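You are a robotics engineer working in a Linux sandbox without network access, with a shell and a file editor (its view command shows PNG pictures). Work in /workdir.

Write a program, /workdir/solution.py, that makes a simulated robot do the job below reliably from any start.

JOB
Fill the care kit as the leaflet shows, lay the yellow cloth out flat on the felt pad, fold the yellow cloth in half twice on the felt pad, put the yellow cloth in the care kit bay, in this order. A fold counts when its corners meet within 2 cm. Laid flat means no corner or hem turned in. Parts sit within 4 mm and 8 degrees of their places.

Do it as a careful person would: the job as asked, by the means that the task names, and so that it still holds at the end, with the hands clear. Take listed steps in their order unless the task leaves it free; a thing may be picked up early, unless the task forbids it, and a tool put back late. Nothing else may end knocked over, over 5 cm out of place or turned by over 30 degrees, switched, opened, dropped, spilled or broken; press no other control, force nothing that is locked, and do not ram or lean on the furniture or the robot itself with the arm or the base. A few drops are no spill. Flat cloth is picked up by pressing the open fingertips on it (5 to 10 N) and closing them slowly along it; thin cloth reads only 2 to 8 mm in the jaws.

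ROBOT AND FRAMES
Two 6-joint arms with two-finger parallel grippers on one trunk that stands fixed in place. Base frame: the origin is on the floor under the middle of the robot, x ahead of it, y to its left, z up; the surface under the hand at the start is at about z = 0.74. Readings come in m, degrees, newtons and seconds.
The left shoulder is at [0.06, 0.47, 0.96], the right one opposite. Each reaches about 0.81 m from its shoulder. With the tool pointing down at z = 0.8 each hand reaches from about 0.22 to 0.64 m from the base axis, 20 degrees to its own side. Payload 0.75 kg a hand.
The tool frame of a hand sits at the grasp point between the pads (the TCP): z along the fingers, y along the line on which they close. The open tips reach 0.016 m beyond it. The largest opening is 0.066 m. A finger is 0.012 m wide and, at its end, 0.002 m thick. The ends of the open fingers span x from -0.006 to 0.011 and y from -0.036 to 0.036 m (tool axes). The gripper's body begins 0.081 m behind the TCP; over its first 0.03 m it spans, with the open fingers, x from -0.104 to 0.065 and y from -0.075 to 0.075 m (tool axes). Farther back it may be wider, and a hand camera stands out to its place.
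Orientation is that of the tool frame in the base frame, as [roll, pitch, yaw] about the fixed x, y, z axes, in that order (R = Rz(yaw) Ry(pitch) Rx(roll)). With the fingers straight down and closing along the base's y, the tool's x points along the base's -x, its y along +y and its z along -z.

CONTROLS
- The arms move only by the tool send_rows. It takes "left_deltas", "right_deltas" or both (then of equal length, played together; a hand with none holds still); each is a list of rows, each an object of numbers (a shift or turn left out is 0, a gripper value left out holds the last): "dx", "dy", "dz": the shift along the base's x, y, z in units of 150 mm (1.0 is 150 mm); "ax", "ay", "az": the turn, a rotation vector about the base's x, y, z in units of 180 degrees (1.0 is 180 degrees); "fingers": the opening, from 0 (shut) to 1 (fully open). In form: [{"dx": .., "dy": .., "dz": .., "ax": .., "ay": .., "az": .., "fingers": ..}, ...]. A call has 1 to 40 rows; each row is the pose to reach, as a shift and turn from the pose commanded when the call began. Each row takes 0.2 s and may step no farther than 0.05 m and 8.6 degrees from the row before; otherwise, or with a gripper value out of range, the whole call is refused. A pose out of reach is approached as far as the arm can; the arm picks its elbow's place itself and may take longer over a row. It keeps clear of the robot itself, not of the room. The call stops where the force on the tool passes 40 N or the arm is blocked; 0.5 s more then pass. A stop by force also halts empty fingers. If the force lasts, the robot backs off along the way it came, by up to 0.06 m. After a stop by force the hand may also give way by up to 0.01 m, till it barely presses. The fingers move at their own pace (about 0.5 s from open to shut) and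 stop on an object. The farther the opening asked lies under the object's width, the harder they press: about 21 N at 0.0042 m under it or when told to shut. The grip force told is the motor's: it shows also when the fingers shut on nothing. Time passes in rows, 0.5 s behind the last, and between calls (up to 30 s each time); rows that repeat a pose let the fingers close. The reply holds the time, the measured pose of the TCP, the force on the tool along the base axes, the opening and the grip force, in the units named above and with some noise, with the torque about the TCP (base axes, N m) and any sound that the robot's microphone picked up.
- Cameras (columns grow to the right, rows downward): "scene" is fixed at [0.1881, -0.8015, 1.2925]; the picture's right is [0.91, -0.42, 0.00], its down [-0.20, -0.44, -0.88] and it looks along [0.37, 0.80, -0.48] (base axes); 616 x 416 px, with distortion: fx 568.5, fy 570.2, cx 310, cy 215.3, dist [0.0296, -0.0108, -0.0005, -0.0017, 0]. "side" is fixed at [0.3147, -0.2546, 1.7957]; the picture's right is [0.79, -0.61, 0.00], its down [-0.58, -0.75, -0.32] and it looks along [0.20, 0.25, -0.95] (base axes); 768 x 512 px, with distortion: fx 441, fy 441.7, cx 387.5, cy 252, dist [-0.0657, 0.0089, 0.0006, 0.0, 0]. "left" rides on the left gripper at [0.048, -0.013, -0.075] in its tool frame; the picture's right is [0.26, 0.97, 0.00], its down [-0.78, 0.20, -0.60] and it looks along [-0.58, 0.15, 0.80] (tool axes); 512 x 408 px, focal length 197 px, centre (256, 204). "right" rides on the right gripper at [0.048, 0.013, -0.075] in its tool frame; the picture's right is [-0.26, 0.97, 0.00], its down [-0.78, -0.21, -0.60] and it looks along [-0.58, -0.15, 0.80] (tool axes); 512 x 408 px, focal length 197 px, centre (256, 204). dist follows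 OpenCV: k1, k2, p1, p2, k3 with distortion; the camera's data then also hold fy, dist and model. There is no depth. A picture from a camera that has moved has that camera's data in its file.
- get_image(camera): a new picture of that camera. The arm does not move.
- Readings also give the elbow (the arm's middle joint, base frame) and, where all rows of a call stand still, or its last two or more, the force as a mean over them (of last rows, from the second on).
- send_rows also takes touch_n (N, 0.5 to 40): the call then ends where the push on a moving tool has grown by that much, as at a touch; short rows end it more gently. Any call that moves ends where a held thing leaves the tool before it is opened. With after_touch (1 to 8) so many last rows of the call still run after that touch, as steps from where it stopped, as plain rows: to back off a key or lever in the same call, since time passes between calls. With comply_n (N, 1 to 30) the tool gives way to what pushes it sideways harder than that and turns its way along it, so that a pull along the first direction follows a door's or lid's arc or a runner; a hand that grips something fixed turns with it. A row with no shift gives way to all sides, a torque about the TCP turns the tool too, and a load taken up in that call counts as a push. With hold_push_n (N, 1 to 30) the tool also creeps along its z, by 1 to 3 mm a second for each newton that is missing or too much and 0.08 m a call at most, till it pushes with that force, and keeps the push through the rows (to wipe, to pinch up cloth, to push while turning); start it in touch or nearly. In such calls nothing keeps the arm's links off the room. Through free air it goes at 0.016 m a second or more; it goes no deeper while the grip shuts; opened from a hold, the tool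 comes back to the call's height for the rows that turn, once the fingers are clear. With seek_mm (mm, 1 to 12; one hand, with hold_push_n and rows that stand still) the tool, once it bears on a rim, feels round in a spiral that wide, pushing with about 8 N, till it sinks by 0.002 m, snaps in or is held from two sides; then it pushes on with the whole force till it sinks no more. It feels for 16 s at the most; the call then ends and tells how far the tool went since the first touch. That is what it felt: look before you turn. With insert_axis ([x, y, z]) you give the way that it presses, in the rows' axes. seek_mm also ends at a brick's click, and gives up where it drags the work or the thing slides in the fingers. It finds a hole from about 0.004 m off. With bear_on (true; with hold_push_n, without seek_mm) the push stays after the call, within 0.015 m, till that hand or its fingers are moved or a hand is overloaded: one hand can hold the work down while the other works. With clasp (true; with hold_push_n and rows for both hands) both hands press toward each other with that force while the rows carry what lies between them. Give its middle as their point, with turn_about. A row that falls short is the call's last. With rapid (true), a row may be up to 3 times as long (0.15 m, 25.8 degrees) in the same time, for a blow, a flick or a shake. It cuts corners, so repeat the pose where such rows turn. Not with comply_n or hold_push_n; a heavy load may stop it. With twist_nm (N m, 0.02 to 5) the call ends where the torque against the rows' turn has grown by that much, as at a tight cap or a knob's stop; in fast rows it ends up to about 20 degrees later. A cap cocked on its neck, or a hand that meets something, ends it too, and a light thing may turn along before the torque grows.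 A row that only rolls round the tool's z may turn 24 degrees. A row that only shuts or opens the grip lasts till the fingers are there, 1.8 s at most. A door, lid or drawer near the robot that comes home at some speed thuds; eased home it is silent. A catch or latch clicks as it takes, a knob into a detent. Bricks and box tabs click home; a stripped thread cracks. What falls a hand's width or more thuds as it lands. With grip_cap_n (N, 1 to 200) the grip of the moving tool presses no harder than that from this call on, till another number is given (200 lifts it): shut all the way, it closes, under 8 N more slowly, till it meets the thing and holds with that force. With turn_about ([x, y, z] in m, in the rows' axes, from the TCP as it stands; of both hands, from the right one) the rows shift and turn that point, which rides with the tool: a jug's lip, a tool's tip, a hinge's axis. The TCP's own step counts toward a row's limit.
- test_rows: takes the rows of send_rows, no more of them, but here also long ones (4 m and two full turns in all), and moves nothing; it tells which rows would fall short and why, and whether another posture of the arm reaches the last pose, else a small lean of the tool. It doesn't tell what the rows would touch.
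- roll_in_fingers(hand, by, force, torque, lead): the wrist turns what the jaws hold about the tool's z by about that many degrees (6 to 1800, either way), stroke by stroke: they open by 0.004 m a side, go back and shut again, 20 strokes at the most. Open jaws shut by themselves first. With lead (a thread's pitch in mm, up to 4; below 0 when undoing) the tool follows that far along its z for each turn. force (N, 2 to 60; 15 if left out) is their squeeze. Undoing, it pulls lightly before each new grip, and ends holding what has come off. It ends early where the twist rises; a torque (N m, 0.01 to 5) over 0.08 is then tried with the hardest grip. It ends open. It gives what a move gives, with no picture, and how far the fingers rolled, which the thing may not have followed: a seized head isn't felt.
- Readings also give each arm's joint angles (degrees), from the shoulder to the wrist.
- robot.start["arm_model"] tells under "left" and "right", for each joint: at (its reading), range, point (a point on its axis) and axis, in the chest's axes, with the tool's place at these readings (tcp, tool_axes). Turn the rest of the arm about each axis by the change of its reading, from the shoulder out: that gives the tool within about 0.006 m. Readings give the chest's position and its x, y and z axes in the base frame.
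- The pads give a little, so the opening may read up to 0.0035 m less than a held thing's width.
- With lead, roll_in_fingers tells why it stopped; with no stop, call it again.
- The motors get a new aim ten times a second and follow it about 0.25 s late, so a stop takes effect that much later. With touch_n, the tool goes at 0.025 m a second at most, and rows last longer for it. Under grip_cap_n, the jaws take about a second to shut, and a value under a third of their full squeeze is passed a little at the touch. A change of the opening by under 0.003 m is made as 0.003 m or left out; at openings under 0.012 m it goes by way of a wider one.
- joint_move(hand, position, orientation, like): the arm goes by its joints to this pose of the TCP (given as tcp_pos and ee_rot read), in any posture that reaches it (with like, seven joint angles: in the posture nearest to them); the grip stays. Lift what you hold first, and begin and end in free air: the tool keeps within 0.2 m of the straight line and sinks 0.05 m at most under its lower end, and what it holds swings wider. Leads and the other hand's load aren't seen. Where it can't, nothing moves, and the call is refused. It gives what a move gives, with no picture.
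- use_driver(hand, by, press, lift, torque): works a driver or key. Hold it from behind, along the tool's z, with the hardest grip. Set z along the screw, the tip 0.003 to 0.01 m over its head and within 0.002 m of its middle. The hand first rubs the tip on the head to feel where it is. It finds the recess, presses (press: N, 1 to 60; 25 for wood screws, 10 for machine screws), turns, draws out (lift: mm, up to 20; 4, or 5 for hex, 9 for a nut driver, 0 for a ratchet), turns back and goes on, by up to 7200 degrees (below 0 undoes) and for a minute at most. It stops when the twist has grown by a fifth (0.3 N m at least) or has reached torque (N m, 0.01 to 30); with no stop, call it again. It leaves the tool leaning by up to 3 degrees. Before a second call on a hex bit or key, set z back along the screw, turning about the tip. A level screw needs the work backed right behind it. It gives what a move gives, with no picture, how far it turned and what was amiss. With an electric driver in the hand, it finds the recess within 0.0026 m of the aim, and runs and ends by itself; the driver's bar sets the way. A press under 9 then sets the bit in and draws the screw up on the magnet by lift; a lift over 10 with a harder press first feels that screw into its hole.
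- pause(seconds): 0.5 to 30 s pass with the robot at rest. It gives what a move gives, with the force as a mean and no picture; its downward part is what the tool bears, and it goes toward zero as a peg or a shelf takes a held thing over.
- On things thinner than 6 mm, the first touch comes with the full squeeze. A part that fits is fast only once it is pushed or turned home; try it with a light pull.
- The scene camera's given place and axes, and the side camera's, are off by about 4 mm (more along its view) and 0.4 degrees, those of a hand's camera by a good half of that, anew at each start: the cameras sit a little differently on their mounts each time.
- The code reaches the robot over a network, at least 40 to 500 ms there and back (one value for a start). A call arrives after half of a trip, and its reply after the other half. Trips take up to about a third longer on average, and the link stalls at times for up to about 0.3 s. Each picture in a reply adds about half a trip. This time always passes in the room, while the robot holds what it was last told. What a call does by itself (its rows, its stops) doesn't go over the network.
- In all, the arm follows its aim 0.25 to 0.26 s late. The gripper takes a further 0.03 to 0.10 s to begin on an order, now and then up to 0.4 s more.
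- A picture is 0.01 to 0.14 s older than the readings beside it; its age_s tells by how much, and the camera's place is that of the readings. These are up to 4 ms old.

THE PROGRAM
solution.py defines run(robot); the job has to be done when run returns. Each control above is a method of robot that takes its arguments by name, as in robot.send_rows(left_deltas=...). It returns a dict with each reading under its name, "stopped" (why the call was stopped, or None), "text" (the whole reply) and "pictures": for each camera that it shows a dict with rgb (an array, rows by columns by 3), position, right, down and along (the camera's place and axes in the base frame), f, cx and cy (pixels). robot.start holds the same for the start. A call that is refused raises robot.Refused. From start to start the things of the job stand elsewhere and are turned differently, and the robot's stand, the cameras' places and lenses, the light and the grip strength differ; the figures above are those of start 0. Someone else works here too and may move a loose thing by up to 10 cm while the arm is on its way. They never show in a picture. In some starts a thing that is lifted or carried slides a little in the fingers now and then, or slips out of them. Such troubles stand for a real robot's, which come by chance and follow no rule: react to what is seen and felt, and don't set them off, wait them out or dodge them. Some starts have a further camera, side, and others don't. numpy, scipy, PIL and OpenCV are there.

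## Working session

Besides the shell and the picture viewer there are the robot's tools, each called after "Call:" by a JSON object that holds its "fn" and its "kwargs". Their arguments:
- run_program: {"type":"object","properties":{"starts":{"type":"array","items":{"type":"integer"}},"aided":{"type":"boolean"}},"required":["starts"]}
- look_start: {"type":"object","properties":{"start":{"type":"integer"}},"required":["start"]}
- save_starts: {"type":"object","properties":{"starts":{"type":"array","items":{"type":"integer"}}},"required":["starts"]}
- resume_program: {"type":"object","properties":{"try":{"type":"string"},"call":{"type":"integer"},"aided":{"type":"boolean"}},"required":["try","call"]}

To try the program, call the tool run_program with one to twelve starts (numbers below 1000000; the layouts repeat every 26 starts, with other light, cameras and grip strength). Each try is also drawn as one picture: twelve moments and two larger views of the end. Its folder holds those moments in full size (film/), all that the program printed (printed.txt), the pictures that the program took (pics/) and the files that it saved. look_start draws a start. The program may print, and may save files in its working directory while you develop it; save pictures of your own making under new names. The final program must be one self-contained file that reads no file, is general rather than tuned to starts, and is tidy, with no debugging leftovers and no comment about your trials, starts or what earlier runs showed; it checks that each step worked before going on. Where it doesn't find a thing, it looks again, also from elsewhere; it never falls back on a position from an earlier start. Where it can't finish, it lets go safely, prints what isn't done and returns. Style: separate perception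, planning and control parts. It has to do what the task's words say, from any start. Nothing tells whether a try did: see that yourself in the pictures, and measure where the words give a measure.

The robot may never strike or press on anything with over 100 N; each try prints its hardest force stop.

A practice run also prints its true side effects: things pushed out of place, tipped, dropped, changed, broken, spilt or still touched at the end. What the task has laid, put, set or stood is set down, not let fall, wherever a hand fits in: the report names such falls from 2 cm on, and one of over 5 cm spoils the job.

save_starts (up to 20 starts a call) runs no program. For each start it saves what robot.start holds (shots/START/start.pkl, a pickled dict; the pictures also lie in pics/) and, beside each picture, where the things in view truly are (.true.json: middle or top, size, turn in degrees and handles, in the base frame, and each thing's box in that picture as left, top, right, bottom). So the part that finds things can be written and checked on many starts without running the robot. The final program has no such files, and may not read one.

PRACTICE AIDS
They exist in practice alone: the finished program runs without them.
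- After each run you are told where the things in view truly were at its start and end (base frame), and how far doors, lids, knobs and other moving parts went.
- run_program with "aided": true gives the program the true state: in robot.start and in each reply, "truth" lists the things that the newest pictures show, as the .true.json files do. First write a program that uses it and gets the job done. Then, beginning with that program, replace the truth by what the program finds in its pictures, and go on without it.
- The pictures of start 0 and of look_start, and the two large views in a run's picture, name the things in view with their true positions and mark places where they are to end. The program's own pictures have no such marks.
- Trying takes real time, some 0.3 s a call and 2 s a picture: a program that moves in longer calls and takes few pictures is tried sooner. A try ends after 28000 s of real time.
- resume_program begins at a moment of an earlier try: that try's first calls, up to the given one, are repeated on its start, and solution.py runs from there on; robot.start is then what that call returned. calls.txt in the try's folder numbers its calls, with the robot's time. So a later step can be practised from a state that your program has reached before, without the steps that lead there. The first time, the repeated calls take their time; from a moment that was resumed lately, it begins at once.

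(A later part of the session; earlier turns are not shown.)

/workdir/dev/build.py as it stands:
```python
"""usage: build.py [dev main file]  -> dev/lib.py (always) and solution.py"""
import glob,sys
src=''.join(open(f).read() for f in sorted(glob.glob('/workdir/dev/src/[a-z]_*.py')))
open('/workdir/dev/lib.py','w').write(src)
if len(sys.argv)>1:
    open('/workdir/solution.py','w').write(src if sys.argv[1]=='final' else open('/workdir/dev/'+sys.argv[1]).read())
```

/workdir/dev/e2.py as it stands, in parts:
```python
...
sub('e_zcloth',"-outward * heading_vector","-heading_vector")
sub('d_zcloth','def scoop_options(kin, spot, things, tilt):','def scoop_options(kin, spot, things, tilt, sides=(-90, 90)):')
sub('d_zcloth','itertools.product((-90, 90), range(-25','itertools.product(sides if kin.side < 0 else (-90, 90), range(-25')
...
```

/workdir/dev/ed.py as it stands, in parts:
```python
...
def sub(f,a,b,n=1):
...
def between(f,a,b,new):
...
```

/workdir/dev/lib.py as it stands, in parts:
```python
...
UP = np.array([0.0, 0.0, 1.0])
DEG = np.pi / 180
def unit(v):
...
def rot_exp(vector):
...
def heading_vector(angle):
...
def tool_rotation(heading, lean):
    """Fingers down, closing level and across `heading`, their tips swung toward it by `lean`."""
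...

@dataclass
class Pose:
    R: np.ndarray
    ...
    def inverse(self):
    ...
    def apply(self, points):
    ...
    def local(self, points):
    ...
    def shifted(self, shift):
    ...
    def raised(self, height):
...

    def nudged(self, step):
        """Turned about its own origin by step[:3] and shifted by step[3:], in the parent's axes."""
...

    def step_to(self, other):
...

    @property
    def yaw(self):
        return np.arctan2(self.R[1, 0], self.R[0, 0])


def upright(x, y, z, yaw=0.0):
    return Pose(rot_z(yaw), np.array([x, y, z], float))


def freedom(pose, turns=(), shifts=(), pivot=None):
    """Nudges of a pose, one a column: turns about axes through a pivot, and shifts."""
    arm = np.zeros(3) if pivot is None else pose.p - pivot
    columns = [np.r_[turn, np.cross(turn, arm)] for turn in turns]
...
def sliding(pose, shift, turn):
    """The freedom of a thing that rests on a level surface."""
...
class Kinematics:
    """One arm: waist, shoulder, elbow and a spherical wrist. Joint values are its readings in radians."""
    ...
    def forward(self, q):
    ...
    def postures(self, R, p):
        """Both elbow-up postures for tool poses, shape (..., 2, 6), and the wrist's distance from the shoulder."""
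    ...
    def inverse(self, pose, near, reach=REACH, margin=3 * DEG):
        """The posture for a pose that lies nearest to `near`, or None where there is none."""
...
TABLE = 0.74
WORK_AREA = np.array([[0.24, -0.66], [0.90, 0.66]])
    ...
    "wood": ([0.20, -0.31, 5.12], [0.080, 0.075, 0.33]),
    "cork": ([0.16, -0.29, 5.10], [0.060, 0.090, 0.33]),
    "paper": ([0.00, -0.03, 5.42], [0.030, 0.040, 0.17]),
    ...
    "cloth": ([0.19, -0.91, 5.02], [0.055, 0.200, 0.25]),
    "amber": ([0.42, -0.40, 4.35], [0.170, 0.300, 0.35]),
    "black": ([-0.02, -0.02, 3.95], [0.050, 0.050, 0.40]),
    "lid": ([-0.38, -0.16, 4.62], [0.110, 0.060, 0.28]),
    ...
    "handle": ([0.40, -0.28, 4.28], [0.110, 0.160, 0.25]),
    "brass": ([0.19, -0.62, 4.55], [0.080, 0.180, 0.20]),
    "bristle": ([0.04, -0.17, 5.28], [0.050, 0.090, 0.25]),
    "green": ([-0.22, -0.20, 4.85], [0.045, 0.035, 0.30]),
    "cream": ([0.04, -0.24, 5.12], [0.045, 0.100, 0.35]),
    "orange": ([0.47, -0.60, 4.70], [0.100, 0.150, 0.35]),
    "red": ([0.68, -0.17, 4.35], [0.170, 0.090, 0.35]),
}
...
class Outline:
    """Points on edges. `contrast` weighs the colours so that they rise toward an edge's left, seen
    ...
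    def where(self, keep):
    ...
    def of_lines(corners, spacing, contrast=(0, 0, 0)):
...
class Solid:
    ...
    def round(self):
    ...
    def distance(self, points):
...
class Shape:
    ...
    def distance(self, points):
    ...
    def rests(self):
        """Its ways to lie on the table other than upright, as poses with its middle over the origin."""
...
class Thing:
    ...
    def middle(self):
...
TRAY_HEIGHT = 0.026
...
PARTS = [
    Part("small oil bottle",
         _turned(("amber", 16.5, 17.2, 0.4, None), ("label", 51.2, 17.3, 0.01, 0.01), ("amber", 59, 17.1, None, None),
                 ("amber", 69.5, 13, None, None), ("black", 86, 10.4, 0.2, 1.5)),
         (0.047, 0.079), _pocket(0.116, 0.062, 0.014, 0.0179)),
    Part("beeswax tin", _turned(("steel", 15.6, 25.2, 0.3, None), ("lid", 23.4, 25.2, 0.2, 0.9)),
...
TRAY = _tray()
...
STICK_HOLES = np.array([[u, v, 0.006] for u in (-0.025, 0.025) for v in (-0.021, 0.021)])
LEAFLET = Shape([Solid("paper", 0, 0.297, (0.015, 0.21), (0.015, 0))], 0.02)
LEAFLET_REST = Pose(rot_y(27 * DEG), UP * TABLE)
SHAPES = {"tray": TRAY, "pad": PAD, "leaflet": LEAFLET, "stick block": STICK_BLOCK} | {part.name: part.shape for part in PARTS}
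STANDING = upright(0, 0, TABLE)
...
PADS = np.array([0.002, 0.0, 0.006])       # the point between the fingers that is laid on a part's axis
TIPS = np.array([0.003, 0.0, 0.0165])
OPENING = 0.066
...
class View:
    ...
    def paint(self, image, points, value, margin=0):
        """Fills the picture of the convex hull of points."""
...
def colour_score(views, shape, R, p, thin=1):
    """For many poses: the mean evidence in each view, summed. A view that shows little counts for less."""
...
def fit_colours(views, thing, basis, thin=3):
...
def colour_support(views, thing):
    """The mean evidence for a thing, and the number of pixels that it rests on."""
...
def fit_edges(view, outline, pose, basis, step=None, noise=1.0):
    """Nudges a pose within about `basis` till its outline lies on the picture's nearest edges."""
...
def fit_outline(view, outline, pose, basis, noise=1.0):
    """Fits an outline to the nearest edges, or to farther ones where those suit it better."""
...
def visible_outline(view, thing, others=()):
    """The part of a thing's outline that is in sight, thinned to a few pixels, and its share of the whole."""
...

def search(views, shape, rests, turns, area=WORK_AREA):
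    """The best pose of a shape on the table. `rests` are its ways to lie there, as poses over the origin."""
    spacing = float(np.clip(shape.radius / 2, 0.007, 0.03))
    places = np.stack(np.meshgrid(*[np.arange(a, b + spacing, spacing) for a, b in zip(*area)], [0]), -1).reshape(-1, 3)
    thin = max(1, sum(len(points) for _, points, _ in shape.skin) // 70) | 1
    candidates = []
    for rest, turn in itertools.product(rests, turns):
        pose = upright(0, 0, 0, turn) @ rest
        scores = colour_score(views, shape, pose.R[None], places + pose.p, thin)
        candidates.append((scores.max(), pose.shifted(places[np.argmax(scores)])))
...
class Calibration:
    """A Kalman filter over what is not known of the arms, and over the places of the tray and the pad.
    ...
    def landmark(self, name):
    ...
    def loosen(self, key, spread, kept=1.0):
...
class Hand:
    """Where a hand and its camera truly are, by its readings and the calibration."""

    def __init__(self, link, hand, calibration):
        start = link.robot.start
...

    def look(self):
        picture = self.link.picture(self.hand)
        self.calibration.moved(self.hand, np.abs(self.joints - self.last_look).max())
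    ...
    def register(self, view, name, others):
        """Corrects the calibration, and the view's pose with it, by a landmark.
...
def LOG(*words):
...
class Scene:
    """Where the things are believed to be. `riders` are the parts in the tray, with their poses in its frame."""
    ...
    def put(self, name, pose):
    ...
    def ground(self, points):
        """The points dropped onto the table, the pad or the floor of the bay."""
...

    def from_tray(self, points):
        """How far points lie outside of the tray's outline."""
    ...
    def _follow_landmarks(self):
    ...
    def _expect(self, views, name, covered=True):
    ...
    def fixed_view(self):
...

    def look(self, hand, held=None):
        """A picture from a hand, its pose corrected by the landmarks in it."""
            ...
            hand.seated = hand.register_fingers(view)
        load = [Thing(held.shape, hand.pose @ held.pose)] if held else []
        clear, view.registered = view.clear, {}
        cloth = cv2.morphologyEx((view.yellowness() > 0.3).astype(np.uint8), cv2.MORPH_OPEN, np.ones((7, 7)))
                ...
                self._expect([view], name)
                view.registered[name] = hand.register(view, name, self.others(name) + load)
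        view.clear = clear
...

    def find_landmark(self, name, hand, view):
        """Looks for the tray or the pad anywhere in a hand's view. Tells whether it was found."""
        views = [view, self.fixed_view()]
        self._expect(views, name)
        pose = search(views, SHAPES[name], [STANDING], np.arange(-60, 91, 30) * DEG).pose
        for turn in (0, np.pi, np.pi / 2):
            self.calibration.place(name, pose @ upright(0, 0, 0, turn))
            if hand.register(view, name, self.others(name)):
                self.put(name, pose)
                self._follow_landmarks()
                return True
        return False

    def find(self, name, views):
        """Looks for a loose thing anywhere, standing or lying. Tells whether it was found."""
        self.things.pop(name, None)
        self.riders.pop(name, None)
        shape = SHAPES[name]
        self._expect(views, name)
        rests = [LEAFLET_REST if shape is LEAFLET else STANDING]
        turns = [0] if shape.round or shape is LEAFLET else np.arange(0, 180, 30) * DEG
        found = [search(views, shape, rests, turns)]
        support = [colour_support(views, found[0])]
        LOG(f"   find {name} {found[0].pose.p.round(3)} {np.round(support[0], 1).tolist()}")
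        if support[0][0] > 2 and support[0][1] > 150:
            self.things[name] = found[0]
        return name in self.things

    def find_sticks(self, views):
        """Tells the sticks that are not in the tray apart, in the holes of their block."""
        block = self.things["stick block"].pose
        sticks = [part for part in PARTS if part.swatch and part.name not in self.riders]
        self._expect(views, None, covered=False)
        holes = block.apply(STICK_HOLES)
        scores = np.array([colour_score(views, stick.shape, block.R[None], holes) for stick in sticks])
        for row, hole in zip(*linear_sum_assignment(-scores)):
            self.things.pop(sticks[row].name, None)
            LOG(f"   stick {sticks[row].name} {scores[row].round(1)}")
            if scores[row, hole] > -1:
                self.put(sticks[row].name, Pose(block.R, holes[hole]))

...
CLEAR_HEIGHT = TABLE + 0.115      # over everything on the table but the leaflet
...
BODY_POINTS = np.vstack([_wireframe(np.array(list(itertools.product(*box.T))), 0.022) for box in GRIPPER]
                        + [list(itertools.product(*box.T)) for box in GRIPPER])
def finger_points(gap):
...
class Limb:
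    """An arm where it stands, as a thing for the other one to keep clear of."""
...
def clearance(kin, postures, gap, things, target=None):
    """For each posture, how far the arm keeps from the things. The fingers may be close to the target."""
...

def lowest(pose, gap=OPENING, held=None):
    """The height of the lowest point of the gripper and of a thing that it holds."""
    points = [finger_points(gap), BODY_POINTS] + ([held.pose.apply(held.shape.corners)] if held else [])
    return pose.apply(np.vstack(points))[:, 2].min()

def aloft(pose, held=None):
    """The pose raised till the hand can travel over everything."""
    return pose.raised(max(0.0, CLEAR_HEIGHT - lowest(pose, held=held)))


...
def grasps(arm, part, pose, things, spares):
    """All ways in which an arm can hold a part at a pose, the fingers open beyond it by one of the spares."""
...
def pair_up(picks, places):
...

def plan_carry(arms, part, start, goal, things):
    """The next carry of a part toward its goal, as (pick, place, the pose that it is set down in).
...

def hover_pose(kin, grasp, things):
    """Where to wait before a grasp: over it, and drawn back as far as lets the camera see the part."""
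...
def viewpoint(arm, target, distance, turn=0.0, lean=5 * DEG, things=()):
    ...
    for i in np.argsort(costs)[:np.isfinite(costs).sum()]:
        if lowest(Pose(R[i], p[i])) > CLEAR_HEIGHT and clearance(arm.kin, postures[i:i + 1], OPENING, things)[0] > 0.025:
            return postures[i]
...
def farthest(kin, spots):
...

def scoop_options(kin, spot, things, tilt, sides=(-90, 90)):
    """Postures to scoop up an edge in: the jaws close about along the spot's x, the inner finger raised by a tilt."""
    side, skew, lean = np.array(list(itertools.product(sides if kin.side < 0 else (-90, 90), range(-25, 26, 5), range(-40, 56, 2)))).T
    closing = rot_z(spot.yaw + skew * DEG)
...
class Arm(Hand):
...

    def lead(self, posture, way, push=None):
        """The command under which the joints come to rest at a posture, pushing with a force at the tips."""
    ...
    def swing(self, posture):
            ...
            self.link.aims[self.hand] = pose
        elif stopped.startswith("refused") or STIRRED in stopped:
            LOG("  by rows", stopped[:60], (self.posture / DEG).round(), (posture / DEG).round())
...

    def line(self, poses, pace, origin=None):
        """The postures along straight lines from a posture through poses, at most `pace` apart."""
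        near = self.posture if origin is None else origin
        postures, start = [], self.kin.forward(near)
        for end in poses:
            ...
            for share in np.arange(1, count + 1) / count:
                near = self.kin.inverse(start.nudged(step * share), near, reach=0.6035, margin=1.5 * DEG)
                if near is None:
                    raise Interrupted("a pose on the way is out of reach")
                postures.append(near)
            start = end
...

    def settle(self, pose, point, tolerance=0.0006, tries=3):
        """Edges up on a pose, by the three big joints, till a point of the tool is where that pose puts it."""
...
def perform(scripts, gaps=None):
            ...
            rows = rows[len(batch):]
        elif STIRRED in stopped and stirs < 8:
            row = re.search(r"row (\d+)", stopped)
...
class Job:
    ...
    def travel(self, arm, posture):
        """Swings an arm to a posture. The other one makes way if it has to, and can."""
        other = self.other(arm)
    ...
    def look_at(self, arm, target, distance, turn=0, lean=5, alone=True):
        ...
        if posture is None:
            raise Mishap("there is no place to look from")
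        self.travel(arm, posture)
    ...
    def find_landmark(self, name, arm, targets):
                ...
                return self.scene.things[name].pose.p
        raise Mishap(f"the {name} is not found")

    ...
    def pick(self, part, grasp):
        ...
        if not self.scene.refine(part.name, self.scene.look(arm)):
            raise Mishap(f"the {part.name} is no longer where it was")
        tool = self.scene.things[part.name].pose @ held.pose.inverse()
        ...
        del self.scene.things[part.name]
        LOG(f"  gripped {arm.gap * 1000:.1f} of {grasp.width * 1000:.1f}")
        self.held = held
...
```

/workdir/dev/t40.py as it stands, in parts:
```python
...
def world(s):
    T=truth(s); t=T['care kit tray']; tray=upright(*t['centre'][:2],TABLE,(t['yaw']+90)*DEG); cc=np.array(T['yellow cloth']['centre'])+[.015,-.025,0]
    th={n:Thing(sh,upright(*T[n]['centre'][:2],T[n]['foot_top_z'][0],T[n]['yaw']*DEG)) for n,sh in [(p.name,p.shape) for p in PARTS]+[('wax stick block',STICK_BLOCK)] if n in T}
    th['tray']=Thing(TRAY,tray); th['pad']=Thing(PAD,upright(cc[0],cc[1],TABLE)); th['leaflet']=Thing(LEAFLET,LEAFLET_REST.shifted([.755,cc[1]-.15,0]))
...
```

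```bash
cd /workdir/dev; cp -r src src_0830; cat ed.py; cat > e.py <<'E'
from ed import *
# ---- models
for a,b in (('"cork": ([0.16, -0.29, 5.10], [0.060, 0.090, 0.33])','"cork": ([0.18, -0.32, 5.00], [0.055, 0.080, 0.36])'),
 ('"amber": ([0.42, -0.40, 4.35], [0.170, 0.300, 0.35])','"amber": ([0.44, -0.48, 4.33], [0.170, 0.300, 0.32])'),
 ('"black": ([-0.02, -0.02, 3.95], [0.050, 0.050, 0.40])','"black": ([-0.03, -0.04, 3.92], [0.055, 0.062, 0.42])'),
 ('"brass": ([0.19, -0.62, 4.55], [0.080, 0.180, 0.20])','"brass": ([0.15, -0.55, 4.50], [0.080, 0.180, 0.20])'),
 ('"bristle": ([0.04, -0.17, 5.28], [0.050, 0.090, 0.25])','"bristle": ([0.06, -0.22, 5.16], [0.050, 0.090, 0.28])'),
 ('"cream": ([0.04, -0.24, 5.12], [0.045, 0.100, 0.35])','"cream": ([0.05, -0.26, 5.20], [0.045, 0.095, 0.32])'),
 ('"orange": ([0.47, -0.60, 4.70], [0.100, 0.150, 0.35])','"orange": ([0.47, -0.64, 4.72], [0.095, 0.150, 0.38])'),
 ('"red": ([0.68, -0.17, 4.35], [0.170, 0.090, 0.35])','"red": ([0.76, -0.18, 4.42], [0.140, 0.085, 0.38])')): sub('b_models',a,b)
# ---- perception
sub('c_perception','''def search(views, shape, rests, turns, area=WORK_AREA):
    """The best pose of a shape on the table. `rests` are its ways to lie there, as poses over the origin."""
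    spacing = float(np.clip(shape.radius / 2, 0.007, 0.03))
    places = np.stack(np.meshgrid(*[np.arange(a, b + spacing, spacing) for a, b in zip(*area)], [0]), -1).reshape(-1, 3)
    thin = max(1, sum(len(points) for _, points, _ in shape.skin) // 70) | 1
    candidates = []
    for rest, turn in itertools.product(rests, turns):
        pose = upright(0, 0, 0, turn) @ rest
''','''def search(views, shape, rests, turns, ground=None):
    """The best pose of a shape on the table, or on a ground. `rests` are its ways to lie, as poses over the origin."""
    spacing = float(np.clip(shape.radius / 2, 0.007, 0.03))
    places = np.stack(np.meshgrid(*[np.arange(a, b + spacing, spacing) for a, b in zip(*WORK_AREA)], [0]), -1).reshape(-1, 3)
    places = ground(places) - UP * TABLE if ground else places
    thin = max(1, sum(len(points) for _, points, _ in shape.skin) // 70) | 1
    candidates = []
    for rest, turn in itertools.product(rests, turns):
        pose = upright(0, 0, 0, turn * DEG) @ rest
''')
sub('c_perception','''    """Where a hand and its camera truly are, by its readings and the calibration."""

''','''    """Where a hand and its camera truly are, by its readings and the calibration. `held` is a part in the tool's frame."""

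    held = None

''')
sub('c_perception','''    def look(self):
        picture''','''    @property
    def load(self):
        return [Thing(self.held.shape, self.pose @ self.held.pose)] if self.held else []

    def look(self):
        picture''')
sub('c_perception','''    def from_tray(self''','''    def surface(self, points):
        """The points dropped onto the ground or the top of the tray."""
        dropped = self.ground(points)
        dropped[(self.from_tray(points) < 0) & (dropped[..., 2] == TABLE), 2] += TRAY_HEIGHT
        return dropped

    def from_tray(self''')
sub('c_perception','def look(self, hand, held=None):','def look(self, hand):')
sub('c_perception','''        load = [Thing(held.shape, hand.pose @ held.pose)] if held else []
''','')
sub('c_perception','self.others(name) + load)','self.others(name) + hand.load)')
between('c_perception','    def find_landmark(self, name, hand, view):',None,'''    def find_landmark(self, name, hand, view):
        """Looks for the tray or the pad anywhere in a hand's view. Tells whether it was found."""
        views, before = [view, self.fixed_view()], self.calibration.landmark(name)
        self._expect(views, name, covered=False)
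        pose = search(views, SHAPES[name], [STANDING], range(-60, 91, 30)).pose
        for turn in (0, np.pi, np.pi / 2):
            self.calibration.place(name, pose @ upright(0, 0, 0, turn))
            riders = [Thing(SHAPES[rider], self.calibration.landmark("tray") @ seat) for rider, seat in self.riders.items()]
            if hand.register(view, name, self.others(name, *self.riders) + riders):
                self.put(name, pose)
                self._follow_landmarks()
                return True
        self.calibration.place(name, before)
        return False

    def find(self, name, views, fallen=False):
        """Looks for a loose thing anywhere; a fallen one may lie, and on the tray too. Tells whether it was found."""
        self.things.pop(name, None)
        shape = SHAPES[name]
        self._expect(views, name)
        rest, turns = (LEAFLET_REST, [0]) if shape is LEAFLET else (STANDING, [0] if shape.round else range(0, 180, 30))
        found = [search(views, shape, [rest], turns, self.surface if fallen else None)]
        found += [search(views, shape, [rest], range(0, 360, 30), self.surface) for rest in shape.rests() if fallen]
        scores = [colour_score(views, shape, thing.pose.R[None], thing.pose.p[None])[0] for thing in found]
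        evidence, pixels = colour_support(views, found[np.argmax(scores)])
        LOG(f"   find {name} {np.round(scores, 1)} {found[np.argmax(scores)].middle.round(3)} {evidence:.1f} {pixels:.0f}")
        if evidence > 1.8 and pixels > 150:
            self.things[name] = found[np.argmax(scores)]
        return name in self.things

    def find_sticks(self, sticks, views):
        """Tells sticks apart, in the holes of their block."""
        self._expect(views, "stick block", covered=False)
        block = self.things["stick block"]
        block = self.things["stick block"] = fit_colours(views, block, sliding(block.pose, 0.004, 4 * DEG))
        self._expect(views, None, covered=False)
        holes = block.pose.apply(STICK_HOLES)
        scores = np.array([colour_score(views, stick.shape, block.pose.R[None], holes) for stick in sticks]).reshape(-1, 4)
        for row, hole in zip(*linear_sum_assignment(-scores)):
            LOG(f"   stick {sticks[row].name} {scores[row].round(1)}")
            self.put(sticks[row].name, Pose(block.pose.R, holes[hole]))

    def misses(self, view, name):
        """Whether a view shows that a thing is not where it is believed to be."""
        self._expect([view], name)
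        evidence, pixels = colour_support([view], self.things[name])
        if pixels > 250 and evidence < 1:
            LOG(f"   weak {name} {evidence:.1f} {pixels:.0f}")
        return pixels > 250 and evidence < -1.2

    def refine(self, name, view):
        """Fits a thing anew to a close view. Tells whether it was there."""
        thing, others = self.things[name], self.others(name)
        self._expect([view], name, covered=False)
        turn = 1e-4 if thing.shape.round and thing.pose.R[2, 2] ** 2 > 0.5 else 3 * DEG
        basis = freedom(thing.pose, [UP * turn], np.diag([0.003, 0.003, 0.0003]), thing.middle)
        fits = [fit_outline(view, visible_outline(view, start, others)[0], start.pose, basis)
                for start in (thing, fit_colours([view], thing, basis[:, :3] * 1.5))]
        fit = max(fits, key=lambda fit: fit.support)
        evidence, pixels = colour_support([view], Thing(thing.shape, fit.pose))
        LOG(f"   refine {[(round(float(f.support), 2), ((f.pose.p - thing.pose.p) * 1000).round(1).tolist()) for f in fits]} n {fit.count} col {evidence:.1f} {pixels:.0f}")
        if evidence < 0.8 or fit.support < 0.3:
            return False
        self.put(name, fit.pose)
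        return True

    def seated(self, part, view):
        """Whether a close view shows a part down in its pocket, and not on the rim."""
        thing, supports = self.things[part.name], []
        for rise in (0, TRAY_HEIGHT - part.pocket.bottom):
            tried = Thing(thing.shape, thing.pose.raised(rise))
            basis = freedom(tried.pose, np.eye(3) * 0.8 * DEG, np.diag([0.0008, 0.0008, 0.0004]))
            outline = visible_outline(view, tried, self.others(part.name, "tray"))[0]
            outline = outline.where(tried.pose.apply(outline.points)[:, 2] > TABLE + TRAY_HEIGHT + 0.002)
            supports.append(fit_edges(view, outline, tried.pose, basis).support)
        LOG("   seated", np.round(supports, 2), len(outline.points))
        return supports[0] > max(0.25, supports[1] - 0.1)

    def fit_held(self, hand, view, afresh):
        """How a part sits in the fingers. Unless it is fitted afresh, only a plain slide changes the belief."""
        tool, (part,) = hand.pose, hand.load
        x, y, z = tool.R.T
        fits = []
        for turn, shift in ((0.1 * DEG, 0.0001), (1 * DEG, 0.001), (6 * DEG, 0.005)):
            basis = freedom(part.pose, [y * turn, x * 0.6 * DEG, z * 0.6 * DEG], [x * shift, z * shift, y * 0.0005], tool.apply(PADS))
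            fits.append(fit_outline(view, visible_outline(view, part)[0], part.pose, basis, noise=1.5))
        LOG(f"   held {[(round(float(f.support), 2), (hand.held.pose.step_to(tool.inverse() @ f.pose) * [57, 57, 57, 1000, 1000, 1000]).round(1).tolist()) for f in fits[1:]]} stay {fits[0].support:.2f} n {fits[0].count}")
        choice = np.argmax([fit.support - handicap for fit, handicap in zip(fits, (1 if afresh else -0.1, 0, 0.08))])
        return Thing(part.shape, tool.inverse() @ fits[choice].pose) if choice and fits[choice].support > 0.3 else hand.held
''')
# ---- planning
sub('d_planning','''def aloft(pose, held=None):
    """The pose raised till the hand can travel over everything."""
    return pose.raised(max(0.0, CLEAR_HEIGHT - lowest(pose, held=held)))
''','''def aloft(arm, pose):
    """The pose raised till the hand can travel over everything, and drawn in where that is out of reach."""
    pose = pose.raised(max(0.0, CLEAR_HEIGHT - lowest(pose, held=arm.held)))
    wrist = pose.p - arm.kin.hand * pose.R[:, 2] - arm.kin.shoulder
    excess = np.hypot(*wrist[:2]) - np.sqrt((arm.kin.REACH - 0.002) ** 2 - wrist[2] ** 2)
    return pose.shifted(-unit(wrist * [1, 1, 0]) * max(0, excess))
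''')
between('d_planning','def plan_carry(','def hover_pose(','''def free_spots(arms, part, things, count=4):
    """Some poses in which a part may be stood on the bare table, within reach of the arms."""
    spots = np.array(list(itertools.product(np.arange(0.30, 0.68, 0.02), np.arange(-0.46, 0.46, 0.02), [TABLE + 0.002])))
    space = np.min([thing.distance(spots) for thing in things], axis=0) - part.shape.radius
    stretch = np.max([np.linalg.norm(spots - arm.kin.shoulder, axis=1) for arm in arms], axis=0)
    merit = np.where(space > 0.015, np.minimum(space, 0.07) - np.maximum(stretch, 0.55), -np.inf)
    for _ in range(count):
        spot = spots[np.argmax(merit)]
        merit[np.linalg.norm(spots - spot, axis=1) < 0.05] = -np.inf
        yield from (upright(*spot[:2], TABLE, yaw) for yaw in np.arange(0, max(part.symmetry, 0.1), 22.5 * DEG))


def plan_carry(arms, part, start, goal, things):
    """The next carry of a part toward its goal, as (pick, relay), or None.

    Where no one grasp does for both ends, the part is first stood on a free spot of the table: the relay."""
    picks = [grasp for arm in arms for grasp in grasps(arm, part, start, things, PICK_SPARE)]
    places = [grasp for arm in arms for grasp in grasps(arm, part, goal, things, PLACE_SPARE)]
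    if not picks or not places:
        return None
    direct = pair_up(picks, places)
    if direct and direct[0] < 16:
        return direct[1], None
    plans = [(direct[0] - 6, direct[1], None)] if direct else []
    first, second = (min(options, key=lambda grasp: grasp.cost).arm for options in (picks, places))
    for relay in free_spots((first, second), part, things):
        there = pair_up(picks, grasps(first, part, relay, things, PICK_SPARE))
        onward = there and pair_up(grasps(second, part, relay, things, PICK_SPARE), places)
        if onward:
            plans.append((there[0] + onward[0], there[1], relay))
    return min(plans, key=lambda plan: plan[0])[1:] if plans else None


def plan_place(pick, part, poses, things, spares):
    """The best grasp that holds a part as it was picked, at one of some poses; or None."""
    pair = pair_up([pick], [grasp for pose in poses for grasp in grasps(pick.arm, part, pose, things, spares)])
    return pair and pair[2]


def tray_can_slide(tray, shift, things):
    rim = tray.apply(Outline.of_lines(TRAY.solids[0].rim(0.002), 0.005).points)
    before, swept = rim, np.linspace(rim, rim + shift, 8)
    return swept[..., 0].min() > min(0.285, before[:, 0].min()) - 0.001 and all(
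        thing.distance(swept).min() > min(0.006, thing.distance(before).min() - 0.001) for thing in things)


def plan_tray_shift(arms, parts, tray, things):
    """The least shift of the tray that brings the pockets of some parts within reach; none if no shift does."""
    def within_reach(pose, limit):
        seats = [Thing(part.shape, pose @ part.seat) for part in PARTS]
        return all(any(grasp.cost < limit for arm in arms for grasp in grasps(
            arm, part, pose @ part.seat, [Thing(TRAY, pose)] + seats[:PARTS.index(part)], PLACE_SPARE)) for part in parts)

    if not within_reach(tray, 7):
        for length, turn in itertools.product((0.025, 0.037, 0.05, 0.065, 0.08, 0.1, 0.12, 0.14), (30, 0, -30)):
            shift = -length * heading_vector(tray.yaw + turn * DEG)
            if tray_can_slide(tray, shift, things) and within_reach(tray.shifted(shift), 5.8):
                return shift
    return np.zeros(3)


''')
sub('d_planning','''def lowest(pose, gap=OPENING, held=None):
    """The height of the lowest point of the gripper and of a thing that it holds."""
    points = [finger_points(gap), BODY_POINTS]''','''def lowest(pose, held=None):
    """The height of the lowest point of the gripper and of a thing that it holds."""
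    points = [finger_points(OPENING), BODY_POINTS]''')
sub('d_planning','lowest(pose, held=arm.held)','lowest(pose, arm.held)')
sub('d_planning','lowest(Pose(R[i], p[i])) >','lowest(Pose(R[i], p[i]), arm.held) >')
# ---- control
sub('e_control','''        elif stopped.startswith("refused") or STIRRED in stopped:''','''        elif stopped.startswith("refused") or (STIRRED in stopped and not self.lost):''')
sub('e_control','''        elif STIRRED in stopped and stirs < 8:''','''        elif STIRRED in stopped and stirs < 8 and not any(arm.lost for arm in arms):''')
sub('e_control','''    def lead(self, posture''','''    @property
    def lost(self):
        """Whether the part that it held has slipped out."""
        return self.held is not None and self.gap < 0.004

    def posture_for(self, pose, near):
        posture = self.kin.inverse(pose, near, reach=0.604, margin=DEG)
        if posture is None:
            raise Interrupted("a pose is out of reach")
        return posture

    def lead(self, posture''')
sub('e_control','''                near = self.kin.inverse(start.nudged(step * share), near, reach=0.6035, margin=1.5 * DEG)
                if near is None:
                    raise Interrupted("a pose on the way is out of reach")
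''','''                near = self.posture_for(start.nudged(step * share), near)
''')
sub('e_control','''    def line(self, poses, pace, origin=None):
        """The postures along straight lines from a posture through poses, at most `pace` apart."""
        near = self.posture if origin is None else origin
''','''    def line(self, poses, pace):
        """The postures along straight lines through poses, at most `pace` apart."""
        near = self.posture
''')
sub('e_control','''    def settle(self''','''    def rise(self):
        """Straight up, slowly at first, till the hand can travel."""
        with suppress(Interrupted):
            self.glide(self.pose.raised(0.02), pace=0.007)
        self.glide(aloft(self, self.pose))

    def settle(self''')
E
PYTHONPATH=. python e.py
cat > src/f_job.py <<'E'


# ======================================================================================
# The job: getting about, and the survey
# ======================================================================================


class Job:
    """The two arms and the scene, shared by the work on the parts and on the cloth."""

    def __init__(self, robot):
        self.link = Link(robot)
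        self.calibration = Calibration(("left", "right"), Scene.LANDMARKS)
        self.left, self.right = self.arms = [Arm(self.link, hand, self.calibration) for hand in ("left", "right")]
        self.scene = Scene(self.link, self.calibration)
        self.parked = set()

    def other(self, arm):
        return self.left if arm is self.right else self.right

    def obstacles(self, arm):
        return self.scene.others() + [Limb(self.other(arm))]

    def travel(self, arm, posture):
        """Swings an arm to a posture. The other one makes way if it has to, and can."""
        other = self.other(arm)
        if other.gap > 0.02 and clearance(arm.kin, np.linspace(arm.posture, posture, 12)[3:], OPENING, [Limb(other)]).min() < 0.01:
            self.park(other)
        self.parked.discard(arm)
        for stop in route(arm.kin, arm.posture, posture, self.obstacles(arm), arm.held):
            arm.swing(stop)

    def park(self, arm):
        if arm not in self.parked:
            pose = Pose(tool_rotation(0, 15 * DEG), np.array([0.38, arm.kin.shoulder[1], 1.0]))
            for stop in route(arm.kin, arm.posture, arm.posture_for(pose, Kinematics.EASY), self.obstacles(arm), arm.held):
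                arm.swing(stop)
            self.parked.add(arm)

    def look_at(self, arm, target, distance, turn=0, lean=5, alone=True):
        if alone:
            self.park(self.other(arm))
        posture = viewpoint(arm, np.array(target), distance, turn * DEG, lean * DEG, self.obstacles(arm))
        if posture is None:
            raise Mishap("there is no place to look from")
        self.travel(arm, posture)
        if arm.gap < OPENING - 0.002 and not arm.held:
            arm.grip(OPENING)
        view = self.scene.look(arm)
        for part in arm.load:
            view.paint(view.clear, part.pose.apply(part.shape.corners), 0, margin=4)
        return view

    def find_landmark(self, name, arm, targets):
        for turn, target in itertools.product((0, 40), targets):
            if self.scene.find_landmark(name, arm, self.look_at(arm, [*target, TABLE], 0.38, turn)):
                return self.scene.things[name].pose.p
        raise Mishap(f"the {name} is not found")

    def find_tray(self):
        """Makes sure of the tray's place, and looks for it if it is no longer there."""
        known = self.scene.things.get("tray")
        if not known or not self.look_at(self.right, known.pose.p, 0.34).registered["tray"]:
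            targets = [known.pose.p[:2]] if known else []
            tray = self.find_landmark("tray", self.right, targets + [(0.53, -0.08), (0.5, 0.1), (0.55, -0.3)])
            self.look_at(self.right, tray, 0.28, 60, 0)
        return self.scene.things["tray"].pose.p

    def survey(self):
        """Finds the tray, the pad and the leaflet, and calibrates each arm by views of them from unlike postures."""
        self.find_tray()
        for arm, *view in ((self.right, 0.30, -50, 20), (self.right, 0.33, 0, 40), (self.left, 0.32, 0, 15), (self.left, 0.30, -40, 35)):
            if self.look_at(arm, self.scene.things["tray"].pose.p, *view).registered["tray"] is False:
                self.find_tray()
        y = self.scene.things["tray"].pose.p[1]
        pad = self.find_landmark("pad", self.left, [(0.55, y + 0.32), (0.55, 0.4), (0.5, 0.15)])
        views = [self.look_at(self.left, pad, *view) for view in ((0.30, 60, 0), (0.30, -60, 10), (0.33, 20, 30))]
        self.scene.find("leaflet", views + [self.look_at(self.right, [0.66, pad[1] - 0.3, TABLE], 0.33, 10, 20)])


# ======================================================================================
# The job: the parts
# ======================================================================================


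class KitWork:
    """Brings the parts into their pockets, by one step at a time that the state of things asks for."""

    def __init__(self, job):
        self.job, self.scene, self.arms = job, job.scene, job.arms
        self.unsure = True              # whether things may have moved since they were looked for
        self.strays = set()             # the parts that have left the places where they were put out
        self.pulled = np.zeros(3)       # how far the tray has been drawn in
        self.grasp = self.nominal = self.relay = None
        self.deliveries = 0

    @property
    def tray(self):
        return self.scene.things["tray"].pose

    @property
    def missing(self):
        return [part for part in PARTS if part.name not in self.scene.riders]

    @property
    def loose(self):
        return self.scene.others("tray", *self.scene.riders)

    @property
    def holder(self):
        return next((arm for arm in self.arms if arm.held), None)

    def fill(self):
        """Takes the parts in the leaflet's order. One that can't be brought in is tried again after the others."""
        for _ in range(2):
            for part in self.missing:
                for turn in range(24):
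                    if part not in self.missing or (turn > 14 and not self.holder):
                        break
                    self.attempt(self.step, part)
                if self.holder:
                    raise Mishap(f"the {part.name} can't be put down")
            for _ in range(3):
                if np.linalg.norm(self.pulled) > 0.04:
                    self.attempt(self.push_tray_back)
            self.attempt(self.inspect)

    def attempt(self, action, *arguments):
        try:
            action(*arguments)
        except Mishap as mishap:
            LOG("MISHAP", mishap)
            self.unsure = True
            for arm in self.arms:
                if arm.lost:
                    arm.held = None
                    LOG("  lost at", arm.pose.p.round(3))
                with suppress(Mishap):
                    if lowest(arm.pose, arm.held) < CLEAR_HEIGHT - 0.01:
                        arm.rise()

    def step(self, part):
        if self.unsure:
            self.look_around(part)
        elif self.holder:
            self.deliver(part)
        elif part.name not in self.scene.things:
            raise Mishap(f"the {part.name} is not found")
        elif (shift := plan_tray_shift(self.arms, self.missing, self.tray, self.loose)).any():
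            self.shift_tray(shift)
        else:
            self.pick(part)

    # ---- looking

    def look_around(self, wanted):
        """Finds the tray and the loose things anew. A wanted part that isn't where the parts were put out is sought all over."""
        job, scene = self.job, self.scene
        x, y, _ = job.find_tray()
        views = [job.look_at(job.right, [x + ahead, y + aside, TABLE], 0.30, turn)
                 for ahead, aside, turn in ((-0.07, -0.2, 0), (0.1, -0.15, 50), (0.15, -0.22, 0))]
        parts = [part for part in self.missing if not (self.holder and part is wanted)]
        sticks = [part for part in parts if part.swatch and part.name not in self.strays]
        for part in parts:
            scene.things.pop(part.name, None)
        if scene.find("stick block", views) and sticks:
            block = scene.things["stick block"].middle
            scene.find_sticks(sticks, [job.look_at(job.right, block, 0.2, 0, 0), job.look_at(job.right, block, 0.2, 70, 0)])
        for part in sorted(parts, key=lambda part: part.name in self.strays):
            if part.name not in scene.things and (part.name in self.strays or not scene.find(part.name, views)):
                scene.find(part.name, views, fallen=True)
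        for arm, ahead, aside in ((job.right, 0, 0), (job.right, -0.2, -0.05), (job.right, -0.05, -0.38), (job.right, 0.2, 0),
                                  (job.left, -0.1, 0.2), (job.left, 0.1, 0.3)):
            if wanted in parts and wanted.name not in scene.things:
                scene.find(wanted.name, [job.look_at(arm, [x + ahead, y + aside, TABLE], 0.28, turn) for turn in (0, 50)], fallen=True)
        self.unsure = False

    def look_down(self, arm):
        """Makes sure, before a hand goes down, that the things in sight have not been moved."""
        view = self.scene.look(arm)
        for part in arm.load:
            view.paint(view.clear, part.pose.apply(part.shape.corners), 0, margin=4)
        names = self.scene.things.keys() - self.scene.riders.keys() - {"tray", "pad", "leaflet"}
        moved = [name for name in names if self.scene.misses(view, name)] + ["tray"] * (view.registered["tray"] is False)
        if moved:
            raise Mishap(f"the {moved[0]} is no longer where it was")

    def inspect(self):
        """Looks whether all parts still stand in the tray."""
        self.job.find_tray()
        view = self.job.look_at(self.job.right, self.tray.apply([0.09, 0, TRAY_HEIGHT]), 0.22, 0, 15)
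        for name in list(self.scene.riders):
            if self.scene.misses(view, name):
                self.forget(name)
                self.unsure = True

    def forget(self, name):
        self.scene.things.pop(name)
        self.scene.riders.pop(name, None)
        self.strays.add(name)

    def check_hold(self, arm, afresh=False):
        if arm.lost:
            raise Mishap("the part has slipped out of the fingers")
        arm.held = self.scene.fit_held(arm, self.scene.look(arm), afresh)

    # ---- carrying

    def approach(self, arm, pose, near):
        self.job.park(self.job.other(arm))
        self.job.travel(arm, arm.posture_for(aloft(arm, pose), near))
        self.look_down(arm)

    def pick(self, part):
        planned = self.scene.things[part.name].pose
        plan = plan_carry(self.arms, part, planned, self.tray @ part.seat, self.scene.others(part.name))
        if plan is None:
            raise Mishap(f"no way is found to take the {part.name} to its pocket")
        (grasp, self.relay), self.deliveries = plan, 0
        LOG("pick", part.name, grasp.arm.hand, *grasp.hold[1:], round(grasp.cost, 1), self.relay and self.relay.p.round(2))
        arm, self.grasp, self.nominal = grasp.arm, grasp, grasp.tool.inverse() @ planned
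        hover = hover_pose(arm.kin, grasp, self.scene.others())
        arm.grip(grasp.gap)
        self.approach(arm, hover, grasp.posture)
        arm.glide(hover)
        if not self.scene.refine(part.name, self.scene.look(arm)):
            raise Mishap(f"the {part.name} is no longer where it was")
        tool = self.scene.things[part.name].pose @ self.nominal.inverse()
        arm.glide(tool.raised(0.02), tool, pace=0.015)
        arm.settle(tool, PADS, tolerance=0.0008, tries=2)
        arm.grip(0)
        LOG(f"  gripped {arm.gap * 1000:.1f} of {grasp.width * 1000:.1f}")
        if abs(arm.gap - grasp.width + 0.0015) > 0.003:
            arm.grip(grasp.gap)
            raise Mishap(f"the {part.name} is not in the fingers")
        turn, shift = tool.step_to(arm.pose).reshape(2, 3) @ tool.R
        arm.held = Thing(part.shape, Pose(rot_exp(turn * [1, 1, 0]), shift * [1, 0, 1]).inverse() @ self.nominal)
        self.forget(part.name)
        arm.rise()
        self.check_hold(arm, afresh=True)

    def deliver(self, part):
        """Puts the held part in its pocket; else, or if that has failed before, it is stood on the table."""
        things, self.deliveries = self.scene.others(), self.deliveries + 1
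        if self.relay:
            place = self.deliveries == 1 and plan_place(self.grasp, part, [self.relay], things, PICK_SPARE)
        elif place := self.deliveries < 3 and plan_place(self.grasp, part, [self.tray @ part.seat], things, PLACE_SPARE):
            return self.insert(part, place)
        place = place or plan_place(self.grasp, part, free_spots([self.holder], part, things, 6), things, PICK_SPARE)
        if not place:
            raise Mishap(f"there is no room to put the {part.name} down")
        self.stand(part, place)

    def stand(self, part, grasp):
        arm, spot = grasp.arm, grasp.tool @ self.nominal
        LOG("  stand", spot.p.round(3))
        self.approach(arm, spot @ arm.held.pose.inverse(), grasp.posture)
        self.check_hold(arm)
        tool = spot @ arm.held.pose.inverse()
        arm.glide(tool.raised(0.02), tool.raised(0.008))
        arm.glide(tool.raised(-0.002), pace=0.004)
        self.let_go(arm, grasp)
        self.scene.put(part.name, spot)

    def let_go(self, arm, grasp):
        if arm.lost:
            raise Mishap("the part has slipped out of the fingers")
        arm.grip(grasp.gap)
        arm.held = None
        arm.rise()

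    def insert(self, part, grasp):
        """Feels for the pocket by light touches round where it is seen, and lowers the part to its floor."""
        arm, depth = grasp.arm, TRAY_HEIGHT - part.pocket.bottom
        seat = self.tray.inverse() @ grasp.tool @ self.nominal

        def tool(height, aside=0.0):
            return (self.tray @ seat).shifted(UP * (depth + height) + aside) @ arm.held.pose.inverse()

        def sunk():
            return TABLE + TRAY_HEIGHT - arm.load[0].pose.p[2]

        self.approach(arm, tool(0), grasp.posture)
        self.check_hold(arm)
        inward = unit((arm.kin.shoulder - tool(0).p) * [1, 1, 0])
        for touches in (range(4), range(4, 10), range(10, 16)):
            arm.glide(tool(0.02))
            self.check_hold(arm)
            for touch in touches:
                aside = 0.0008 * np.sqrt(touch) * heading_vector(2.4 * touch) + 0.0005 * inward
                arm.glide(tool(0.004, aside), pace=0.01)
                arm.settle(tool(0.003, aside), arm.held.pose.p)
                before = self.foot(arm, seat); touch or PEEK(arm, part)
                arm.glide(tool(-0.005, aside), pace=0.004)
                LOG("  touch", touch, before[:2], self.foot(arm, seat)[:2], round(sunk() * 1000, 1))
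                if sunk() > 0.002:
                    arm.glide(tool(-depth - 0.0005), pace=0.004)
                    LOG("  floor", self.foot(arm, seat))
                if sunk() > max(0.006, depth - 0.006) or arm.lost:
                    return self.leave_in_tray(part, grasp, seat)
        raise Mishap(f"the {part.name} doesn't go into its pocket")

    def leave_in_tray(self, part, grasp, seat):
        self.job.calibration.loosen("tray", [0.2 * DEG, 0.0007, 0.0007])
        grasp.arm.grip(grasp.gap)
        grasp.arm.held = None
        grasp.arm.rise()
        self.scene.riders[part.name] = seat
        view = self.scene.look(grasp.arm)
        if self.scene.misses(view, part.name) or not self.scene.seated(part, view):
            LOG("  NOT SEATED")

    def foot(self, arm, seat):
        return ((self.tray.local((arm.pose @ arm.held.pose).p) - seat.p) * 1000).round(1)

    # ---- sliding the tray

    def push_tray_back(self):
        self.job.find_tray()
        shift = unit(self.pulled) * 0.015 - self.pulled
        if tray_can_slide(self.tray, shift, self.loose):
            self.shift_tray(shift)

    def shift_tray(self, shift):
        """Takes the tray by its near wall, in line with its middle, and slides it."""
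        before, things = self.tray, self.scene.others("tray", "pad")
        way = before.R.T @ shift
        wall = nip([-0.146, np.clip(-0.16 * way[1] / way[0], -0.055, 0.055), TRAY_HEIGHT / 2], 0)
        ends = [before @ wall, (before @ wall).shifted(shift)]
        options = [(cost, arm, posture) for arm in self.arms
                   for posture, cost in zip(*scoop_options(arm.kin, farthest(arm.kin, ends), things, 0, skews=[0]))]
        if not options:
            raise Mishap("the tray is out of reach")
        _, arm, posture = min(options, key=lambda option: option[0])
        LOG("shift", shift.round(3), arm.hand, (posture / DEG).round())
        R = arm.kin.forward(posture).R
        arm.grip(0.035)
        self.approach(arm, Pose(R, ends[0].p - R @ TIPS), posture)
        tool = Pose(R, (self.tray @ wall).p - R @ TIPS)
        arm.glide(tool.raised(0.025), tool, pace=0.015)
        arm.settle(tool, TIPS, tolerance=0.001, tries=2)
        try:
            arm.grip(0)
            LOG("  wall", arm.gap)
            if not 0.003 < arm.gap < 0.011:
                raise Mishap("the tray is not in the fingers")
            arm.glide(tool.shifted(shift), pace=0.006)
        finally:
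            arm.grip(0.03)
        arm.rise()
        self.job.calibration.place("tray", before.shifted(shift))
        self.job.find_tray()
        self.pulled += self.tray.p - before.p
        LOG("  moved", ((self.tray.p - before.p) * 1000).round(), round((self.tray.yaw - before.yaw) / DEG, 1))


def PEEK(arm, part):
    pass
E
cat > e.py <<'E'
from ed import *
sub('d_zcloth','''def scoop_options(kin, spot, things, tilt, sides=(-90, 90)):''','''def scoop_options(kin, spot, things, tilt, sides=(-90, 90), skews=range(-25, 26, 5)):''')
sub('d_zcloth','''itertools.product(sides if kin.side < 0 else (-90, 90), range(-25, 26, 5), range''','''itertools.product(sides if kin.side < 0 else (-90, 90), skews, range''')
sub('b_models','''@dataclass
class Part:''','''@dataclass(eq=False)
class Part:''')
E
PYTHONPATH=. python e.py; python build.py
cat > t40b.py <<'E'
from t40 import *
A.held=None
for s in map(int,sys.argv[1:]):
    th,tray=world(s); t0=time.time()
    sh=plan_tray_shift(arms,PARTS,tray,[t for n,t in th.items() if n!='tray']); msg=f'{s:2d} {sh.round(3)[:2]} {time.time()-t0:.1f}s '
    tray=tray.shifted(sh); th['tray']=Thing(TRAY,tray)
    for p in PARTS:
        goal=tray@p.seat; msg+='| '
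        for k in range(3):
            things=[t for n,t in th.items() if n!=p.name]; r=plan_carry(arms,p,th[p.name].pose,goal,things)
            if r is None: msg+='NONE '; break
            a,relay=r; b=plan_place(a,p,[relay or goal],things,PICK_SPARE if relay else PLACE_SPARE); msg+=f'{a.arm.hand[0]}{a.hold[2]:.0f}:{a.cost:.0f}+{b.cost:.0f} '
            a.arm.held=Thing(p.shape,a.tool.inverse()@th[p.name].pose)
            for g in (a,b):
                q=a.arm.kin.inverse(aloft(a.arm,g.tool),g.posture,reach=.604,margin=DEG)
                if q is None or np.abs(q-g.posture).max()>60*DEG: msg+=f'!{q if q is None else (q/DEG).round()[3:]}'
            a.arm.held=None
            th[p.name]=Thing(p.shape,relay or goal)
            if relay is None: break
        th[p.name]=Thing(p.shape,goal)
    print(msg,round(time.time()-t0,1),flush=True)
E
export PYTHONPATH=.:$PYTHONPATH; (python t40b.py $(seq 0 12) > /tmp/a.txt 2>&1 &) ; python t40b.py $(seq 13 25) > /tmp/b.txt 2>&1; sleep 8; cat /tmp/a.txt /tmp/b.txt
```

```text
"""editing helpers (development only)"""
def sub(f,a,b,n=1):
    f='/workdir/dev/'+(f if '/' in f or f.startswith(('m_','cz')) else 'src/'+f)+('' if f.endswith('.py') else '.py')
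    s=open(f).read(); assert a in s,(f,a); open(f,'w').write(s.replace(a,b) if n==0 else s.replace(a,b,n))
def between(f,a,b,new):
    f='/workdir/dev/src/'+f+'.py'; s=open(f).read(); i=s.index(a); j=len(s) if b is None else s.index(b,i+1); open(f,'w').write(s[:i]+new+s[j:])
 0 [0. 0.] 0.5s | r45:4+2 | r25:1+3 | r20:0+0 | r5:0+3 | r50:1+2 | r30:1+2 | r30:1+1 | r20:1+0  2.8
 1 [0. 0.] 0.5s | r35:1+1 | r25:1+3 | r20:0+0 | r5:1+3 | r30:2+1 | r30:1+1 | r25:1+1 | r20:1+0  3.8
 2 [0. 0.] 0.3s | r55:5+3 | r45:3+4 | r25:0+0 | r25:1+3 | r50:1+3 | r40:2+4 | r30:1+3 | r25:1+3  2.2
 3 [-0.065 -0.001] 0.8s | r50:3+2 l30:1+1 | r30:1+1 l50:2+5 | r45:2+2 | r55:3+6 | l40:3+1 | l40:2+2 | r5:0+0 l35:1+3 | l40:1+5  6.9
 4 [0. 0.] 0.3s | r40:1+1 | r35:2+3 | r40:2+1 | r15:0+3 | r50:2+2 | r35:2+3 | r30:1+1 | r25:1+1  1.8
 5 [0. 0.] 0.3s | r40:1+3 | r30:1+4 | r25:1+0 | r20:1+3 | r55:3+3 | r40:2+4 | r35:2+3 | r30:1+2  2.5
 6 [0. 0.] 0.2s | r40:2+1 | r30:1+4 | r25:0+0 | r15:1+3 | r45:2+2 ![-98. -10.  87.]| r30:2+3 | r25:1+3 | r20:1+3  1.9
 7 [0. 0.] 0.3s | r35:1+1 | r25:1+3 | r20:0+0 | r5:1+3 | r25:1+1 | r30:1+2 | r25:1+1 | r20:1+1  2.3
 8 [0. 0.] 0.2s | r45:2+2 | r35:1+3 | r25:1+0 | r25:1+3 | r60:3+4 | r40:2+4 | r35:2+3 | r25:1+3  1.9
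 9 [0. 0.] 0.2s | r30:1+1 l25:1+1 | r15:1+1 l45:2+4 | r40:2+1 | r45:2+5 | l40:2+1 | l35:1+2 | l55:5+6 | l30:0+3  7.2
10 [0. 0.] 0.3s | r50:4+3 | r35:1+3 | r25:1+0 | r15:1+3 | r10:0+0 l35:1+1 | r50:1+5 | r35:1+2 | r25:1+2  2.8
11 [0. 0.] 0.3s | r40:1+1 | r30:1+3 | r20:0+0 | r10:1+3 | r35:2+1 | r30:1+3 | r30:1+1 | r25:1+1  2.2
13 [-0.022 -0.012] 0.5s | r60:6+5 | r30:1+4 | r25:0+0 | r25:1+3 | r50:1+2 | r35:2+3 | r30:1+3 | r25:1+2  2.5
14 [0. 0.] 0.3s | r50:3+3 | r35:1+4 | r25:0+1 | r25:1+3 | r10:0+0 l35:1+1 | r55:2+6 | r40:2+4 | r30:1+3  3.1
15 [0. 0.] 0.5s | r35:1+1 | r35:2+4 | r20:0+0 | r5:0+3 | r25:1+0 | r30:1+1 | r25:1+1 | r15:0+1  2.7
16 [0. 0.] 0.3s | r50:4+4 | r40:2+4 | r30:1+1 | r20:1+3 | r5:0+0 l50:2+3 | r45:2+5 | r40:2+3 | r30:1+3  3.3
17 [0. 0.] 0.5s | r35:1+1 | r25:1+3 | r15:0+0 | r5:1+3 | r45:1+2 ![ 91.  -8. -83.]| r30:1+1 | r25:1+1 | r20:1+0  2.5
18 [0. 0.] 0.2s | r40:1+2 | r30:1+3 | r45:3+2 | r10:1+3 | r45:3+4 | r35:1+4 | r30:1+1 | r25:1+1  1.7
19 [0. 0.] 0.2s | r50:3+3 | r40:2+4 | r30:1+1 | r20:1+3 | r50:1+2 | r40:2+4 | r35:1+3 | r30:1+3  2.2
20 [0. 0.] 0.3s | r45:2+3 | r35:1+4 | r25:0+1 | r20:1+3 | r20:0+0 l50:2+2 | r45:3+5 | r35:1+4 | r30:1+3  2.6
21 [-0.037 -0.003] 0.7s | r50:3+4 | r40:2+4 | r30:1+1 | r20:1+4 | r5:0+0 l45:2+2 | r50:3+5 | r40:2+4 | r35:2+3  2.9
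22 [-0.033 -0.016] 0.7s | r45:2+2 | r35:2+3 | r25:1+0 | r25:1+3 | r55:2+4 | r40:2+4 | r35:2+3 | r25:1+3  2.4
23 [0. 0.] 0.2s | r55:5+4 | r40:2+4 | r30:1+1 | r20:2+3 | r40:2+2 | r35:2+3 | r30:1+3 | r25:1+3  1.7
24 [0. 0.] 0.4s | r55:5+4 | r30:1+4 | r25:0+0 | r15:1+3 | r45:2+2 | r35:2+3 | r25:1+3 | r25:1+2  1.7
25 [0. 0.] 0.4s | r40:1+1 | r30:1+3 | r25:0+0 | r10:1+3 | r30:2+1 | r25:1+3 | r25:1+2 | r20:1+2  2.1
```

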